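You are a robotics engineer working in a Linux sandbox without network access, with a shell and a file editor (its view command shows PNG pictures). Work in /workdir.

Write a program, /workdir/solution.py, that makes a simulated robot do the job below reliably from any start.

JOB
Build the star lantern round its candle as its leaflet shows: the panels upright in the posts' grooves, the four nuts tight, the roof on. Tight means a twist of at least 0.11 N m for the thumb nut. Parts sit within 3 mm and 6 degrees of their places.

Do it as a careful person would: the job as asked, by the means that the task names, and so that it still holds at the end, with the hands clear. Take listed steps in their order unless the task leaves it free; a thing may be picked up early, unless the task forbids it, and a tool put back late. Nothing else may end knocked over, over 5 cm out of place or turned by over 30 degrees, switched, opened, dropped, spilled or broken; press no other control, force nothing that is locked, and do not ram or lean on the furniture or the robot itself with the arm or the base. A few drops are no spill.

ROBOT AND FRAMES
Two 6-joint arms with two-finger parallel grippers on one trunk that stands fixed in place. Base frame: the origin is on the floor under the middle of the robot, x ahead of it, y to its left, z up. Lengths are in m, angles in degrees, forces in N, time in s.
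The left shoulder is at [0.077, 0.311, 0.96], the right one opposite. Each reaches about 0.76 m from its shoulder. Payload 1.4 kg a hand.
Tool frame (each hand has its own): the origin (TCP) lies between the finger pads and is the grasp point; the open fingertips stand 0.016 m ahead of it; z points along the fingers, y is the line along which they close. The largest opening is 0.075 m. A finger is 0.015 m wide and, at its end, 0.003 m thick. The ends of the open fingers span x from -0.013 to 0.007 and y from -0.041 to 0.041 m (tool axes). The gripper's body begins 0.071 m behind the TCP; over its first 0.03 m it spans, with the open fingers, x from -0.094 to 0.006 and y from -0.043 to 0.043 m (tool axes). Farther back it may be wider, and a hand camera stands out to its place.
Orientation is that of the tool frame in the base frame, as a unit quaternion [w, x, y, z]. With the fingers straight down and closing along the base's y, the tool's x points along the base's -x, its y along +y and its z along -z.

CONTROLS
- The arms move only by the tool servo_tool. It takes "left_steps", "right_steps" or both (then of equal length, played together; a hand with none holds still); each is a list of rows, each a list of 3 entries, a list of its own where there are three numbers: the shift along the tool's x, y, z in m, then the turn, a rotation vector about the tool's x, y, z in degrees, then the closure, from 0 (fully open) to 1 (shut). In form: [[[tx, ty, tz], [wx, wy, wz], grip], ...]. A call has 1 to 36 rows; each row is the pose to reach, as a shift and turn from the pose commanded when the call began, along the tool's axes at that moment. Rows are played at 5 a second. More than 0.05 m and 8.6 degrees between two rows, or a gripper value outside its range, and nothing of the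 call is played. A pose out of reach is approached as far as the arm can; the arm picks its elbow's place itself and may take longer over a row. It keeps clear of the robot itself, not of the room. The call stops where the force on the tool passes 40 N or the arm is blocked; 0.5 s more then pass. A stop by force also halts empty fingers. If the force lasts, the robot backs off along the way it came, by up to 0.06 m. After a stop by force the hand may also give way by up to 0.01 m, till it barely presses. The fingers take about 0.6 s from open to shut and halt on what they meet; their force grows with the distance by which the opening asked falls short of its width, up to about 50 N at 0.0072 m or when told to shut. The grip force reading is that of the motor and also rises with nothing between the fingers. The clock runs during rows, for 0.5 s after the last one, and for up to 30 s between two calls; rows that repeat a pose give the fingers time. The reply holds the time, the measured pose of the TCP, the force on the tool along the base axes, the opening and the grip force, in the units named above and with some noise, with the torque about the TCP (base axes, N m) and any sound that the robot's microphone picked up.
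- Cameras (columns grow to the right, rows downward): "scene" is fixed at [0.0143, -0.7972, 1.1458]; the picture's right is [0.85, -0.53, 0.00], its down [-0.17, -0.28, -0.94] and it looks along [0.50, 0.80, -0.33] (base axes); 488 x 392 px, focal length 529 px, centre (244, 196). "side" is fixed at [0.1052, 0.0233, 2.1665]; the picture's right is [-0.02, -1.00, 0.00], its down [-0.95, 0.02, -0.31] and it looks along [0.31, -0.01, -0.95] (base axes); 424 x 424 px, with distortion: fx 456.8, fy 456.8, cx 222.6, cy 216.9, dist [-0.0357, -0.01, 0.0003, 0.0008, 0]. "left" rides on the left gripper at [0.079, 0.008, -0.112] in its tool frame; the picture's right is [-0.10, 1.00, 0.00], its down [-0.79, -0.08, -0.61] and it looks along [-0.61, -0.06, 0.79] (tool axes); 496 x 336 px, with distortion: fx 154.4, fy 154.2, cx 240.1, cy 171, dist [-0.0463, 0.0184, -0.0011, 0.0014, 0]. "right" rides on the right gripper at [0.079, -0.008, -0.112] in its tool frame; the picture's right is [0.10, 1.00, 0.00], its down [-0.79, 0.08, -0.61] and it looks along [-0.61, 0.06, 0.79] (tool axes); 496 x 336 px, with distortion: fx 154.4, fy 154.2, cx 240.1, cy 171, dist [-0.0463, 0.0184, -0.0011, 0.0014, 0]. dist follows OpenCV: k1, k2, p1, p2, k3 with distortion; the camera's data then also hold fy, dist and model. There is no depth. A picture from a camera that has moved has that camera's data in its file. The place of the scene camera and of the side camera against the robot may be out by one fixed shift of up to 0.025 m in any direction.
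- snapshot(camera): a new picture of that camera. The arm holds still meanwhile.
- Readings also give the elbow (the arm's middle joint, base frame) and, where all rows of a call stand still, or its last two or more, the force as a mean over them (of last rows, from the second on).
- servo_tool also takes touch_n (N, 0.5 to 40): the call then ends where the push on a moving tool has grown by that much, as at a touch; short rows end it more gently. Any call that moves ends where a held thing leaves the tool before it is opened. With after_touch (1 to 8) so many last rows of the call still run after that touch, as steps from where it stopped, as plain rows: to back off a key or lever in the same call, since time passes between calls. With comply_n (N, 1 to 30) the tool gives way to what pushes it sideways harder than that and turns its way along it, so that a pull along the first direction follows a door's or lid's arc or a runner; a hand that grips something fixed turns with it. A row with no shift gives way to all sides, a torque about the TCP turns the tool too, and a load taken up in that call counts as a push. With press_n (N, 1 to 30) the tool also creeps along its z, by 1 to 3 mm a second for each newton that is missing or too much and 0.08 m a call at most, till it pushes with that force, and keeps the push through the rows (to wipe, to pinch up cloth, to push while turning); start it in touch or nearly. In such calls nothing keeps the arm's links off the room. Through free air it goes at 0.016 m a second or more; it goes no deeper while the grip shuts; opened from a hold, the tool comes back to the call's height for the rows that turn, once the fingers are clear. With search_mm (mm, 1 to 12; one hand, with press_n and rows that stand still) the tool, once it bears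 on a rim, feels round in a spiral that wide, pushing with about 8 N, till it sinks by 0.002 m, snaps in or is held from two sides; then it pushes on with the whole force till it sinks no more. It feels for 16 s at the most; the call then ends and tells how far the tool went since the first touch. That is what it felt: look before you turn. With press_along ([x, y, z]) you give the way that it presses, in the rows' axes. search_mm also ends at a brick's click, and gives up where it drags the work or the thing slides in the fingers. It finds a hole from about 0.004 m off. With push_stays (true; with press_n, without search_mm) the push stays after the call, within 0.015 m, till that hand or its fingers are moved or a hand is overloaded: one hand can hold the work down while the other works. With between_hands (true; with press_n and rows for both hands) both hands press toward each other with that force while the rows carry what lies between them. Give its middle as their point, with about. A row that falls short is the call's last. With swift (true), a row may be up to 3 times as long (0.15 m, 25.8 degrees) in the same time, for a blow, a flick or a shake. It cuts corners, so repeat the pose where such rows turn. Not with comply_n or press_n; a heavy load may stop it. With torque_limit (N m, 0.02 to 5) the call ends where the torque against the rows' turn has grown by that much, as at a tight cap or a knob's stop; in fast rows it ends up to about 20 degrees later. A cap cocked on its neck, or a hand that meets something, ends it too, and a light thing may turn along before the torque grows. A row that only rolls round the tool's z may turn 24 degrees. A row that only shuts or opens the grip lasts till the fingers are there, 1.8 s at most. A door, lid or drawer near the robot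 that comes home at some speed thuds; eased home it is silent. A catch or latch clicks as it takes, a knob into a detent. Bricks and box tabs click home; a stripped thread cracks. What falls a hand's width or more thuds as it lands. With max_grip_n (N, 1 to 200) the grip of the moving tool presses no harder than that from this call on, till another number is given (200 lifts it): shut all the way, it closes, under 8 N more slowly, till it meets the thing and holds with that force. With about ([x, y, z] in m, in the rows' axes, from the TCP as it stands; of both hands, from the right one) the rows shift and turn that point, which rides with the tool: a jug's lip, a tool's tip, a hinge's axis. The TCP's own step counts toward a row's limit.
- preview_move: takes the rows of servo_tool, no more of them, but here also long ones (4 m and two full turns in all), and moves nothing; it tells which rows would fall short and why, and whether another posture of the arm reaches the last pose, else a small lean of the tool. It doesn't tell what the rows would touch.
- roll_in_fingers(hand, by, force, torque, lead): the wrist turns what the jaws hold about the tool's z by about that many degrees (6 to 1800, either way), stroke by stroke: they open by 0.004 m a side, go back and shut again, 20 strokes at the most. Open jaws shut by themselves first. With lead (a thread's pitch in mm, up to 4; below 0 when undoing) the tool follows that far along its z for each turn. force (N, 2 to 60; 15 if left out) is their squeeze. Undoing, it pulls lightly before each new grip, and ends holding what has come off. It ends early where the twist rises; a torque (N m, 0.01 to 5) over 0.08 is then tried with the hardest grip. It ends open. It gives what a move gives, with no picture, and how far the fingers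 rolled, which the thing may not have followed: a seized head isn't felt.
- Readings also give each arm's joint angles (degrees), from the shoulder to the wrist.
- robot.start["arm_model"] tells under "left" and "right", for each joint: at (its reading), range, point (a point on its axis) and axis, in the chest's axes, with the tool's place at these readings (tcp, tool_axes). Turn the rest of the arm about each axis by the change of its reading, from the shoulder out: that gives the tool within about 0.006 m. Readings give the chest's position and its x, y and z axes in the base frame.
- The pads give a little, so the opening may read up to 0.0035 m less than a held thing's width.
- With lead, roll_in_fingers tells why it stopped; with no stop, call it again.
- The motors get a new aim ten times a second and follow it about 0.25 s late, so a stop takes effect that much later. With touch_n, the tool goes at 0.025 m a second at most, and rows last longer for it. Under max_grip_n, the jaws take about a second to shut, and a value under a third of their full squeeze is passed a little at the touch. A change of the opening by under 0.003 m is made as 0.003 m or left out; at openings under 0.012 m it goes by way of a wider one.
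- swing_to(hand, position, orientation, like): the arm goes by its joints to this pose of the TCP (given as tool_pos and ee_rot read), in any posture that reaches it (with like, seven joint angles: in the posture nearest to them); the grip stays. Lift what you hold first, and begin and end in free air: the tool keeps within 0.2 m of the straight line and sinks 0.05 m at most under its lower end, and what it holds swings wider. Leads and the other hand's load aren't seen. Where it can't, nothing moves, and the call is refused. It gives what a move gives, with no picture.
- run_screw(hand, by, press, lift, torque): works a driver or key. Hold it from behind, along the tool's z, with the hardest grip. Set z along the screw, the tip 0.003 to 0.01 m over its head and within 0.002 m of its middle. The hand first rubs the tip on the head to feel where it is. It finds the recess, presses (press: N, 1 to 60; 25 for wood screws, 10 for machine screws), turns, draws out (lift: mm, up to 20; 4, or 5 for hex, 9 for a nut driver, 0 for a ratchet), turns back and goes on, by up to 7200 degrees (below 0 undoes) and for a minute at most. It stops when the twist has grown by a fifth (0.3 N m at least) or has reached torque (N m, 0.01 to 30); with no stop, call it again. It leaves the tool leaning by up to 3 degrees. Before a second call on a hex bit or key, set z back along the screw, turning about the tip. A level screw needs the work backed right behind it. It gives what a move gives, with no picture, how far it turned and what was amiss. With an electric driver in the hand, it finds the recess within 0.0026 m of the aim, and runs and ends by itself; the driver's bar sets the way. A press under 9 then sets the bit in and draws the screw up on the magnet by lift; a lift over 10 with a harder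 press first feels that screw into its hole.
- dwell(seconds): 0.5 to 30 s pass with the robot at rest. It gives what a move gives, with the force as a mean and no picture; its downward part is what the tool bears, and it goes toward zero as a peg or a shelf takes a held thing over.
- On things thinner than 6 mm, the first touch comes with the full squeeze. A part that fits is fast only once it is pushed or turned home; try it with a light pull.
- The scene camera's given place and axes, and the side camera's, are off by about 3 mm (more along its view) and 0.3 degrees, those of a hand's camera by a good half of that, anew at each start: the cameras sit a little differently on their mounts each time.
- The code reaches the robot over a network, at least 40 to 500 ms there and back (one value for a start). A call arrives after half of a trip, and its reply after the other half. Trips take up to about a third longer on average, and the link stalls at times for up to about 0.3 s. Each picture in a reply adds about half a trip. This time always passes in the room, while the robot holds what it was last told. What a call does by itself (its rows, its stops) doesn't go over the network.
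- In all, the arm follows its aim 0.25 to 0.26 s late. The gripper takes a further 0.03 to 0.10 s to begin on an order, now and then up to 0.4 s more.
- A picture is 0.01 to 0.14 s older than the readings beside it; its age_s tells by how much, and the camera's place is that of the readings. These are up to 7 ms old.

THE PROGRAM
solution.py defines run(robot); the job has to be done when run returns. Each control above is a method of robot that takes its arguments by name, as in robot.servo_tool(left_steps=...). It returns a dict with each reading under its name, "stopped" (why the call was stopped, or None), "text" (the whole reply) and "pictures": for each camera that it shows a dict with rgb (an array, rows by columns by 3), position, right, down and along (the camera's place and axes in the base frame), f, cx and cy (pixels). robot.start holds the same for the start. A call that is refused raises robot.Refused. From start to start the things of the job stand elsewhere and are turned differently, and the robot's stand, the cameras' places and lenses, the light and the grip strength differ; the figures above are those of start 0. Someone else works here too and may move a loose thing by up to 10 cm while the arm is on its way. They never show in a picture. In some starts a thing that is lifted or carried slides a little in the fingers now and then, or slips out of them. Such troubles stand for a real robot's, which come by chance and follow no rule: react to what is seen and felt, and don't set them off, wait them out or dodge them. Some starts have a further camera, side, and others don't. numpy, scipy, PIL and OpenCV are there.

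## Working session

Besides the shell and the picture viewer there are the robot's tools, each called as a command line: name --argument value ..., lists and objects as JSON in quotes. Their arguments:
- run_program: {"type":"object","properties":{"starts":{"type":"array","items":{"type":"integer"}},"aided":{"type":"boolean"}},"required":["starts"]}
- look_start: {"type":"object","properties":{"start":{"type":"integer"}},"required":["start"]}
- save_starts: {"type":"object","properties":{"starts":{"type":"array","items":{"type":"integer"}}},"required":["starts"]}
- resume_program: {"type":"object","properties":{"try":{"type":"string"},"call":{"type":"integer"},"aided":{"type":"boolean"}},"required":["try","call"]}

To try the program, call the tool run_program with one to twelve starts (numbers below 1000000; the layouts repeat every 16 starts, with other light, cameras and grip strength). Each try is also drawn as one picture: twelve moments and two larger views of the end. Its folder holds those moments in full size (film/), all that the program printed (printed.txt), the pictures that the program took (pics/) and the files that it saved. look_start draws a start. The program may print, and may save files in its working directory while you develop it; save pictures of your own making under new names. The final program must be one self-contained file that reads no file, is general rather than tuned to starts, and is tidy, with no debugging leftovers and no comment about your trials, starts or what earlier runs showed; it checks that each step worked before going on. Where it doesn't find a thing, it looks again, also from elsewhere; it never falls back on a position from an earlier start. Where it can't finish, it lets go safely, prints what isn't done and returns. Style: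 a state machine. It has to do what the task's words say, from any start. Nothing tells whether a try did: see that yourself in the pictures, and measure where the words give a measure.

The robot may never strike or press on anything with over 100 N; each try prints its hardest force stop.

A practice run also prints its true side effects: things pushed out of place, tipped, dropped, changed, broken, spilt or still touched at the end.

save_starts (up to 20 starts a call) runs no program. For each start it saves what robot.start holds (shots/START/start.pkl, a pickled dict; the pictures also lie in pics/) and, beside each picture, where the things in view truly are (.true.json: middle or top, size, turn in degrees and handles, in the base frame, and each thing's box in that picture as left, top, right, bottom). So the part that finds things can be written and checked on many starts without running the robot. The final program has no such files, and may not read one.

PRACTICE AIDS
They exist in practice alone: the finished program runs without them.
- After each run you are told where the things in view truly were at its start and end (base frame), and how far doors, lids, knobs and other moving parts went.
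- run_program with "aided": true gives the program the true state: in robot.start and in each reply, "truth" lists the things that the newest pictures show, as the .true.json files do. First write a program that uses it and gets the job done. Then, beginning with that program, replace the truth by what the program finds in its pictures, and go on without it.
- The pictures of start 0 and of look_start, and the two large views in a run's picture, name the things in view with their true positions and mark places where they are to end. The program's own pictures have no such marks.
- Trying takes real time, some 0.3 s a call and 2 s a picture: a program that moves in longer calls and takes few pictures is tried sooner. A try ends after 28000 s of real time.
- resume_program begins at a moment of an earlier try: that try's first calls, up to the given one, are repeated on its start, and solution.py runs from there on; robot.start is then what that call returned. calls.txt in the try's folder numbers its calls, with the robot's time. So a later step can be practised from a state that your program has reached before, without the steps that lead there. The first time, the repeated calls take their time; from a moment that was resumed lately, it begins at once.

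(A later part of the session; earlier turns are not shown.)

```bash
cd /workdir; wc -c src/*.py; ls runs | tail -30
```

```text
  2365 src/a_geo.py
 11994 src/b_shapes.py
  6894 src/c_arm.py
 12786 src/d_view.py
 10920 src/e_world.py
  9506 src/f_find.py
  7718 src/g_space.py
 16749 src/h_plan.py
  6654 src/i_rig.py
 30758 src/j_job.py
116344 total
006_start23
006_start24
006_start25
006_start26
006_start27
006_start34
007_start16
007_start19
007_start27
008_start19
008_start27
009_start19
010_start16
010_start25
011_start16
011_start25
012_start25
013_start25
014_start32
014_start34
014_start35
014_start37
014_start38
014_start39
014_start40
014_start41
014_start43
014_start44
014_start45
014_start47
```

```bash
cd /workdir; cat src/a_geo.py src/b_shapes.py src/c_arm.py
```

```text
"""Builds the star lantern: cup, candle, posts, panels, top frame, nuts, roof.

The hand cameras fit edge models of the parts to their pictures. A Kalman filter
turns these fits into the parts' poses and into the error of each arm. Every part
is planned as a grasp that is reachable and free at both its ends, steered to its
seat by sight, and checked there. A state machine orders the steps and repeats
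those that fail.
"""
import collections
import contextlib
import functools
import itertools

import cv2
import numpy as np
from scipy.spatial import ConvexHull
from scipy.spatial.transform import Rotation

MM = 1e-3
DEG = np.pi / 180
HANDS = ("left", "right")
UP = np.array([0.0, 0.0, 1.0])


# ---------------------------------------------------------------- poses

def rot_x(a):
    c, s = np.cos(a), np.sin(a)
    return np.array([[1, 0, 0], [0, c, -s], [0, s, c]])


def rot_y(a):
    c, s = np.cos(a), np.sin(a)
    return np.array([[c, 0, s], [0, 1, 0], [-s, 0, c]])


def rot_z(a):
    c, s = np.cos(a), np.sin(a)
    return np.array([[c, -s, 0], [s, c, 0], [0, 0, 1]])


def rot_exp(w):
    return cv2.Rodrigues(np.asarray(w, float))[0]


def rot_log(R):
    return Rotation.from_matrix(R).as_rotvec()


def pose(p=(0, 0, 0), R=None):
    T = np.eye(4)
    T[:3, 3] = p
    if R is not None:
        T[:3, :3] = R
    return T


def inv(T):
    return pose(-T[:3, :3].T @ T[:3, 3], T[:3, :3].T)


def apply(T, points):
    return np.asarray(points) @ T[:3, :3].T + T[:3, 3]


def shifted(T, d):
    return pose(T[:3, 3] + d, T[:3, :3])


def nudged(T, d):
    """T shifted by d[:3] and turned about its own origin by d[3:], in its parent's axes."""
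    return pose(T[:3, 3] + d[:3], rot_exp(d[3:]) @ T[:3, :3])


def offset(A, B):
    """The nudge that takes pose A to pose B."""
    return np.r_[B[:3, 3] - A[:3, 3], rot_log(B[:3, :3] @ A[:3, :3].T)]


def unit(v):
    v = np.asarray(v, float)
    return v / np.maximum(np.linalg.norm(v, axis=-1, keepdims=True), 1e-12)


def norm(v):
    return float(np.linalg.norm(v))


def skew(v):
    return np.array([[0, -v[2], v[1]], [v[2], 0, -v[0]], [-v[1], v[0], 0]])


def wrap(a, period=2 * np.pi):
    return (a + period / 2) % period - period / 2


def yaw_of(T):
    return float(np.arctan2(T[1, 0] - T[0, 1], T[0, 0] + T[1, 1]))


def tilt_of(T):
    return float(np.arccos(np.clip(T[2, 2], -1, 1)))



# ---------------------------------------------------------------- shapes

TEAL, BROWN, BRASS, WOOD, BLUE, WAX, RED, TABLE, GREY = range(9)


def rect(a, b, x=0.0, y=0.0):
    return [(x - a, y - b), (x + a, y - b), (x + a, y + b), (x - a, y + b)]


def circle(r, x=0.0, y=0.0, n=16):
    return [(x + r * np.cos(t), y + r * np.sin(t)) for t in np.arange(n) * 2 * np.pi / n]


def corners(low, high):
    return np.array(list(itertools.product(*zip(low, high))), float)


class Shape:
    """Edges for the cameras, and convex solids for sight lines and clearances. Built in mm."""

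    def __init__(self):
        self.edges, self.hulls = [], []

    def edge(self, a, b, one_face, other_face, tone, smooth=False):
        self.edges.append(np.r_[a, b, unit(one_face), unit(other_face), tone, smooth])

    def solid(self, points, tone=GREY):
        self.hulls.append((np.array(points, float) * MM, tone))

    def prism(self, outline, low, high, tone, solid=True):
        faces = self.rim(outline, high, tone, 1)
        for i, (a, b) in enumerate(zip(outline, outline[1:] + outline[:1])):
            self.edge([*a, low], [*b, low], -UP, faces[i], tone)
            self.edge([*a, low], [*a, high], faces[i - 1], faces[i], tone)
        if solid:
            self.solid([(*a, z) for a in outline for z in (low, high)], tone)

    def rim(self, outline, z, tone, outward=-1, face=UP):
        """Where walls meet a level face: the walls of a hole, or with outward=1 of a block."""
        faces = []
        for a, b in zip(outline, outline[1:] + outline[:1]):
            faces.append(outward * unit([b[1] - a[1], a[0] - b[0], 0]))
            self.edge([*a, z], [*b, z], face, faces[-1], tone)
        return faces

    def lathe(self, profile, tone, at=(0, 0), n=20, solid=True):
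        """A turned solid, or with n=4 a square one; profile lists radius, height, is-sharp."""
        turn = (np.arange(n + 1) + 0.5) * 2 * np.pi / n
        scale = np.sqrt(2) if n == 4 else 2 / (1 + np.cos(np.pi / n))
        rings = [np.c_[at[0] + r * scale * np.cos(turn), at[1] + r * scale * np.sin(turn),
                       np.full(n + 1, z)] for r, z, _ in profile]
        middle, below = turn[:-1] + np.pi / n, None
        for j, ((r0, z0, sharp), (r1, z1, _)) in enumerate(zip(profile, profile[1:])):
            faces = np.c_[(z1 - z0) * np.cos(middle), (z1 - z0) * np.sin(middle), np.full(n, r0 - r1)]
            for i in range(n):
                if z1 != z0:
                    self.edge(rings[j][i], rings[j + 1][i], faces[i - 1], faces[i], tone, n != 4)
                if j:
                    self.edge(rings[j][i], rings[j][i + 1], below[i], faces[i], tone, not sharp)
            below = faces
        if solid:
            self.solid(np.vstack([ring[:-1:1 if n == 4 else 2] for ring in rings]), tone)

    def close(self, spacing=4.0):
        """Derives the face planes, the points along the solids' edges and those on their faces."""
        table = np.array(self.edges).reshape(-1, 14)
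        self.a, self.b = table[:, :3] * MM, table[:, 3:6] * MM
        self.one_face, self.other_face = table[:, 6:9], table[:, 9:12]
        self.tone, self.smooth = table[:, 12].astype(int), table[:, 13] > 0
        planes, wire, skin = [], [], []
        rng = np.random.default_rng(0)
        hulls = [ConvexHull(points) for points, _ in self.hulls]
        patch = sum(hull.area for hull in hulls) / 300
        for hull, (points, tone) in zip(hulls, self.hulls):
            planes.append(np.unique(hull.equations.round(6), axis=0))
            for i, (triangle, beside) in enumerate(zip(hull.simplices, hull.neighbors)):
                a, b, c = points[triangle]
                for (p, q), j in zip(((b, c), (a, c), (a, b)), beside):
                    if j > i and hull.equations[i, :3] @ hull.equations[j, :3] < 0.9999:
                        wire.append(np.linspace(p, q, int(norm(q - p) / (spacing * MM)) + 2))
                count = int(norm(np.cross(b - a, c - a)) / 2 / patch + rng.random())
                for mix in rng.dirichlet((1, 1, 1), count):
                    skin.append(np.r_[mix @ points[triangle], hull.equations[i, :3], tone])
        self.planes = np.vstack(planes)
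        self.firsts = np.cumsum([0] + [len(p) for p in planes[:-1]])
        wire = np.vstack(wire)
        self.wire = wire[np.unique((wire / (spacing * MM / 2)).round(), axis=0, return_index=True)[1]]
        self.tips = np.vstack([hull.points[hull.vertices] for hull in hulls])
        self.skin, self.patch = np.array(skin), patch
        self.low, self.high = self.tips.min(0), self.tips.max(0)
        self.centre = (self.low + self.high) / 2
        self.radius = np.linalg.norm(self.tips - self.centre, axis=1).max()
        return self

    def distance(self, points):
        """For each point a lower bound of its distance to the solids; negative inside."""
        heights = points @ self.planes[:, :3].T + self.planes[:, 3]
        return np.maximum.reduceat(heights, self.firsts, axis=1).min(1)

    def blocks(self, eye, points, grow):
        """Which of the sight lines from eye to the points pass through a solid grown by grow."""
        at_eye = self.planes[:, :3] @ eye + self.planes[:, 3] - grow
        rise = (points - eye) @ self.planes[:, :3].T
        rise[np.abs(rise) < 1e-12] = 1e-12
        t = -at_eye / rise
        enter = np.maximum.reduceat(np.where(rise < 0, t, 0), self.firsts, axis=1)
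        leave = np.minimum.reduceat(np.where(rise > 0, t, 1), self.firsts, axis=1)
        return (np.maximum(enter, 0) < np.minimum(leave, 1)).any(1)


def gap_between(one, A, other, B, enough):
    """The clearance between two posed shapes; any value from enough on stands for more."""
    if norm(apply(A, one.centre) - apply(B, other.centre)) - one.radius - other.radius > enough:
        return enough
    least, T = enough, inv(A) @ B
    for shape, points in ((one, apply(T, other.wire)), (other, apply(inv(T), one.wire))):
        near = points[((points > shape.low - enough) & (points < shape.high + enough)).all(1)]
        if len(near):
            least = min(least, shape.distance(near).min())
    return least


# The kit, in mm. Each part's origin is the middle of its foot.
TABLE_Z, MAT_Z = 0.740, 0.749
MAT_HALF = (180, 380)
ROD, ROD_TOP, PLATE = 42, 116, 18
SOCKET_FLOOR, RECESS_FLOOR, CUP_FLOOR = 14, 14, 2
POST_HEIGHT, FRAME_HEIGHT = 85, 8
RACK_SLOTS = tuple((-20 + 42 * k, 300) for k in range(4))
FRAME_STAND = (70, -290)


def mat_shape():
    s = Shape()
    s.prism(rect(*MAT_HALF), -9, 0, TEAL)
    return s.close(40)


def stands_shape():
    """The panels' rack and the frame's rails, which are fixed to the mat."""
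    s = Shape()
    s.solid(corners((-43, 253, 0), (128, 347, 17)), TEAL)
    for y in (-320, -260):
        s.solid(corners((0, y - 4, 0), (140, y + 4, 9)), TEAL)
    return s.close(8)


def room_shape():
    """The leaflet behind the mat and the wall at its left, in the mat's frame."""
    s = Shape()
    s.solid([(x, y, z) for y in (-330, 330) for x, z in ((185, -9), (340, 265), (450, -9))])
    s.solid(corners((-700, 630, -9), (450, 700, 700)))
    return s.close(60)


def base_shape():
    s = Shape()
    s.prism(rect(60, 60), 0, PLATE - 0.6, BROWN)
    s.rim(circle(21, n=24), PLATE - 0.4, BROWN)
    for x, y in rect(ROD, ROD):
        s.rim(rect(10.65, 10.65, x, y), PLATE - 0.4, BROWN)
        s.lathe([(2, PLATE + 2, 0), (2, ROD_TOP - 1.5, 0), (1, ROD_TOP, 0), (0, ROD_TOP, 0)],
                BRASS, (x, y), 12)
    return s.close(3)


def post_shape():
    """The grooves face +x and +y."""
    s, top = Shape(), POST_HEIGHT
    s.prism(rect(9.9, 9.9), 0, top, WOOD)
    for z, face in ((top, UP), (0, -UP)):
        s.rim(circle(2.75, n=12), z, WOOD, face=face)
    for R in (np.eye(3), rot_z(np.pi / 2)):
        for y in (-2.5, 2.5):
            s.edge(R @ [9.9, y, 0], R @ [9.9, y, top], R[:, 0], R[:, 0], WOOD)
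            for z, face in ((top, UP), (0, -UP)):
                s.edge(R @ [9.9, y, z], R @ [5.3, y, z], face, face, WOOD)
        for z, face in ((top, UP), (0, -UP)):
            s.edge(R @ [5.3, -2.5, z], R @ [5.3, 2.5, z], face, face, WOOD)
    return s.close()


def panel_shape():
    s = Shape()
    s.prism(rect(36, 2), 0, 80, BLUE)
    star = [((9.7 if i % 2 else 25) * np.sin(i * np.pi / 5), 40.5 + (9.7 if i % 2 else 25) * np.cos(i * np.pi / 5))
            for i in range(11)]
    for y in (-2, 2):
        for (x0, z0), (x1, z1) in zip(star, star[1:]):
            s.edge([x0, y, z0], [x1, y, z1], [0, y, 0], [0, y, 0], BLUE)
    return s.close()


def frame_shape():
    s, top = Shape(), FRAME_HEIGHT
    s.prism(rect(60, 60), 0, top, BROWN, solid=False)
    for z, face in ((top, UP), (0, -UP)):
        s.rim(rect(24.3, 24.3), z, BROWN, face=face)
        for x, y in rect(ROD, ROD):
            s.rim(circle(3.1, x, y, 12), z, BROWN, face=face)
    for k in range(4):
        s.solid(corners((24.3, -60, 0), (60, 24.3, top)) @ rot_z(k * np.pi / 2).round(), BROWN)
    return s.close(5)


def nut_shape():
    s = Shape()
    s.lathe([(0, 0, 1), (8.3, 0, 1), (8.3, 10.6, 0), (7.05, 13.6, 0), (4.15, 15.5, 0), (0, 16, 0)], BRASS)
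    s.rim(circle(2.3, n=10), 0, BRASS, face=-UP)
    return s.close()


def cup_shape():
    s = Shape()
    s.lathe([(0, 0, 1), (19.8, 0, 1), (19.8, 16, 1), (18, 16, 1), (18, CUP_FLOOR, 1), (0, CUP_FLOOR, 0)],
            BRASS, n=24, solid=False)
    s.solid([(x, y, z) for x, y in circle(19.8, n=12) for z in (0, CUP_FLOOR)], BRASS)
    for k in range(12):
        s.solid([rot_z(turn * np.pi / 6) @ [r, 0, z] for turn in (k, k + 1) for r in (18.4, 19.9) for z in (0, 16)], BRASS)
    return s.close()


def candle_shape():
    s = Shape()
    s.lathe([(0, 0, 0), (15.9, 0, 0), (17, 1.1, 0), (17, 38.9, 0), (15.9, 40, 0), (0, 40, 0)], WAX, n=24)
    s.solid([(x, y, z) for x, y in circle(2.5, n=6) for z in (40, 50)], WAX)
    return s.close()


def roof_shape():
    s = Shape()
    s.lathe([(0, 7, 1), (31, 7, 1), (31, 9.6, 1), (7, 29, 1), (0, 29, 0)], RED, n=4)
    s.lathe([(0, 32.5, 0), (8, 32.5, 1), (8, 41.5, 1), (5, 44, 1), (0, 44, 0)], BRASS, n=16)
    s.solid(corners((-23, -23, 0), (23, 23, 7)), RED)
    return s.close()


# A finger's sections along the tool's z: z, least x, inner and outer face beyond the opening.
FINGER = ((16, -5, 0, 2), (6, -13, 0, 3), (-10, -25, 0.5, 5.5), (-28, -42, 1.5, 12.5),
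          (-41, -57, 2, 18), (-50, -85, 3, 22), (-54, -94, 3, 24), (-71, -94, 3.5, 24))


@functools.lru_cache(maxsize=None)
def gripper_shape(opening):
    """A gripper with its camera, at an opening in whole mm, in the tool's frame."""
    s = Shape()
    for side in (-1, 1):
        for first, last in ((0, 2), (2, 4), (4, 7)):
            s.solid([(x, side * (opening / 2 + y), z) for z, least, inner, outer in FINGER[first:last + 1]
                     for x in (least, 6.5) for y in (inner, outer)])
    s.solid(corners((-94, -opening / 2 - 4, -72), (6, opening / 2 + 4, -62)))
    s.solid(corners((-94, -43, -93), (4, 43, -72)))
    s.solid([(x, y, z) for x, y in circle(31, -44, 0, 8) + [(-96, -16), (-96, 16)] for z in (-190, -93)])
    return s.close(5)


def camera_shape():
    s = Shape()
    s.solid(corners((-15, -15, -128), (75, 15, -116)))
    s.solid([(87 + x, y, z - 122) for x, z in circle(16, n=4) for y in (-22, 22)])
    return s.close(6)


def block_shape(low, high, spacing=15):
    s = Shape()
    s.solid(corners(low, high))
    return s.close(spacing)


SHAPES = {"mat": mat_shape(), "base": base_shape(), "cup": cup_shape(), "candle": candle_shape(),
          "post": post_shape(), "panel": panel_shape(), "frame": frame_shape(), "nut": nut_shape(),
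          "roof": roof_shape()}
STANDS, ROOM, CAMERA = stands_shape(), room_shape(), camera_shape()
TABLE_TOP = block_shape((-215, -700, -100), (450, 700, -9), 200)
PLATFORM = block_shape((-100, -445, 795), (163, 445, 860))
WRIST = block_shape((-65, -40, -35), (40, 40, 105))
FOREARM = block_shape((-95, -38, -30), (-20, 38, 250))


# ---------------------------------------------------------------- arms

UPPER_ARM, FOREARM_SPAN, WRIST_SPAN = 0.264, np.array([-0.06, 0.0, 0.245]), 0.074
TCP = np.array([0.044, 0.0, 0.1664])
LIMITS = np.array([[-140, 140], [-80, 115], [24, 168], [-85.5, 85.5], [-84, 84], [-115, 115]]) * DEG
JOINT_AXES = (2, 1, 1, 1, 0, 2)

# An arm's errors: joint offsets, sag per N m, the shoulder's place, two link lengths,
# the camera's mount, and the play that the last motion has left in the joints.
OFFSETS, SAG, SHOULDER, LINKS, MOUNT, PLAY = (
    slice(0, 6), slice(6, 10), slice(10, 16), slice(16, 18), slice(18, 24), slice(24, 30))
PLAY_SPREAD = np.array([0.16, 0.06, 0.06, 0.09, 0.1, 0.1]) * DEG
USUAL_SAG = np.array([0.05, -0.03, 0.5, 0.9]) * DEG
ERROR_SPREAD = np.r_[[2 * DEG] * 6, np.array([0.04, 0.08, 0.2, 0.2]) * DEG, [6 * MM] * 3, [0.7 * DEG] * 3,
                     [1.2 * MM] * 2, [2 * MM] * 3, [0.25 * DEG] * 3, PLAY_SPREAD]


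def link_frames(shoulder, q, stretch=(0.0, 0.0)):
    """The frames of the six joints and of the tool. The joints: swing, shoulder, elbow, pitch, side, roll."""
    spans = ((0, 0, 0), (0.02, 0, 0), (0, 0, UPPER_ARM + stretch[0]), FOREARM_SPAN + stretch[1] * UP,
             (0, 0, WRIST_SPAN), (0, 0, 0))
    frames, T = [], shoulder
    for span, axis, angle in zip(spans, JOINT_AXES, q):
        T = T @ pose(span, (rot_x, rot_y, rot_z)[axis](angle))
        frames.append(T)
    return frames + [T @ pose(TCP)]


def joint_angles(shoulder, T, stretch=(0.0, 0.0)):
    """The joint angles for one tool pose or a stack of them; NaN out of reach."""
    T = inv(shoulder) @ T
    R = T[..., :3, :3]
    wrist = T[..., :3, 3] - R @ TCP
    swing = np.arctan2(wrist[..., 1], wrist[..., 0])
    c, s = np.cos(swing)[..., None], np.sin(swing)[..., None]
    ahead, across = c * R[..., 0, :] + s * R[..., 1, :], c * R[..., 1, :] - s * R[..., 0, :]
    pitch = np.arctan2(ahead[..., 2], R[..., 2, 2]) % (2 * np.pi)
    u = np.hypot(wrist[..., 0], wrist[..., 1]) - 0.02 - WRIST_SPAN * np.sin(pitch)
    v = wrist[..., 2] - WRIST_SPAN * np.cos(pitch)
    span = FOREARM_SPAN + stretch[1] * UP
    upper, fore, crook = UPPER_ARM + stretch[0], norm(span), np.arctan2(-span[0], span[2])
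    bend = (u * u + v * v - upper ** 2 - fore ** 2) / (2 * upper * fore)
    bend = np.arccos(np.where(np.abs(bend) <= 1, bend, np.nan))
    lean = np.arctan2(u, v) - np.arctan2(fore * np.sin(bend), upper + fore * np.cos(bend))
    return np.stack([swing, lean, bend + crook, pitch - lean - bend - crook,
                     -np.arcsin(np.clip(across[..., 2], -1, 1)), np.arctan2(across[..., 0], across[..., 1])], -1)


def gravity_torques(q):
    """What the arm's weight puts on the shoulder, elbow, pitch and side joints, in N m."""
    a1, a2, a3, side = q[..., 1], q[..., 1] + q[..., 2], q[..., 1:4].sum(-1), q[..., 4]
    pitch = (0.98 + 0.53 * np.cos(side)) * np.sin(a3)
    elbow = pitch + 17.7 * (0.245 * np.sin(a2) - 0.06 * np.cos(a2))
    return np.stack([elbow + 7.4 * np.sin(a1), elbow, pitch, 0.53 * np.cos(a3) * np.sin(side)], -1)


def twists(T):
    """The matrix that turns a nudge of pose T into a twist about the world's origin."""
    J = np.eye(6)
    J[:3, 3:] = skew(T[:3, 3])
    return J


def spun(R):
    return np.kron(np.eye(2), R)


def read_pose(reply, hand):
    w, x, y, z = reply[hand + "_ee_rot"]
    return pose(reply[hand + "_tool_pos"], Rotation.from_quat([x, y, z, w]).as_matrix())


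def camera_pose(picture):
    U, _, V = np.linalg.svd(np.c_[picture["right"], picture["down"], picture["along"]])
    return pose(picture["position"], U @ V)


class Arm:
    """What is known of one arm: its readings, and the errors between them and its true pose."""

    def __init__(self, name, start, first):
        self.name, self.side = name, 1 if name == "left" else -1
        self.shoulder = pose((0.06, 0.3 * self.side, 0.96))
        self.states = slice(first, first + len(ERROR_SPREAD))
        self.errors = np.zeros(len(ERROR_SPREAD))
        self.errors[SAG] = USUAL_SAG
        self.aim = read_pose(start, name)
        self.mount = inv(self.aim) @ camera_pose(start["pictures"][name])
        self.closure, self.width, self.droop, self.adrift = 0.0, 0.0, np.zeros(6), False
        self.read(start)

    def read(self, reply):
        self.q = joint_angles(self.shoulder, read_pose(reply, self.name))
        self.opening, self.joints = reply[self.name + "_finger_gap"], reply[self.name + "_joint angles"]

    @property
    def holds(self):
        """Whether the fingers still stand on what they took."""
        return self.width > 0 and self.opening > max(0.4 * self.width, self.width - 5 * MM)

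    def bends(self, q):
        more = np.zeros(np.shape(q))
        more[..., 1:5] = gravity_torques(q) * self.errors[SAG]
        return self.errors[OFFSETS] + more

    def frames(self, q=None):
        """The true frames at the readings q, or as the arm stands."""
        q, play = (self.q, self.errors[PLAY]) if q is None else (q, 0)
        return link_frames(nudged(self.shoulder, self.errors[SHOULDER]), q + self.bends(q) + play,
                           self.errors[LINKS])

    def tool(self, q=None):
        return self.frames(q)[-1]

    def eye(self):
        """The camera's true pose in the tool's frame."""
        return nudged(self.mount, self.errors[MOUNT])

    def solve(self, T):
        """The readings at which the tool truly stands at T; NaN where it cannot."""
        q = joint_angles(nudged(self.shoulder, self.errors[SHOULDER]), T, self.errors[LINKS])
        q = q - self.bends(q)
        return np.where(((q > LIMITS[:, 0]) & (q < LIMITS[:, 1])).all(-1, keepdims=True), q, np.nan)

    def slopes(self, camera=False):
        """The twist of the tool, or of its camera, for a change of each error."""
        frames = self.frames()
        J = np.zeros((6, len(ERROR_SPREAD)))
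        for i, (T, axis) in enumerate(zip(frames, JOINT_AXES)):
            J[:, i] = np.r_[np.cross(T[:3, 3], T[:3, axis]), T[:3, axis]]
        J[:, SAG] = J[:, 1:5] * gravity_torques(self.q)
        J[:, SHOULDER] = twists(frames[0])
        J[:3, LINKS] = np.c_[frames[1][:3, 2], frames[2][:3, 2]]
        J[:, PLAY] = J[:, OFFSETS]
        if camera:
            J[:, MOUNT] = twists(frames[-1] @ self.eye()) @ spun(frames[-1][:3, :3])
        return J

    def bodies(self, q=None, opening=None):
        """The posed shapes of the hand, its camera, the wrist and the forearm."""
        frames = self.frames(q)
        hand = gripper_shape(round((self.opening if opening is None else opening) / MM))
        return [(hand, frames[6]), (CAMERA, frames[6]), (WRIST, frames[3]), (FOREARM, frames[2])]


def tool_pose(place, heading, tilt, roll=0.0):
    """Fingers down, leaning by tilt towards heading, then rolled about their own axis."""
    return pose(place, rot_z(heading) @ rot_y(np.pi - tilt) @ rot_z(roll))
```

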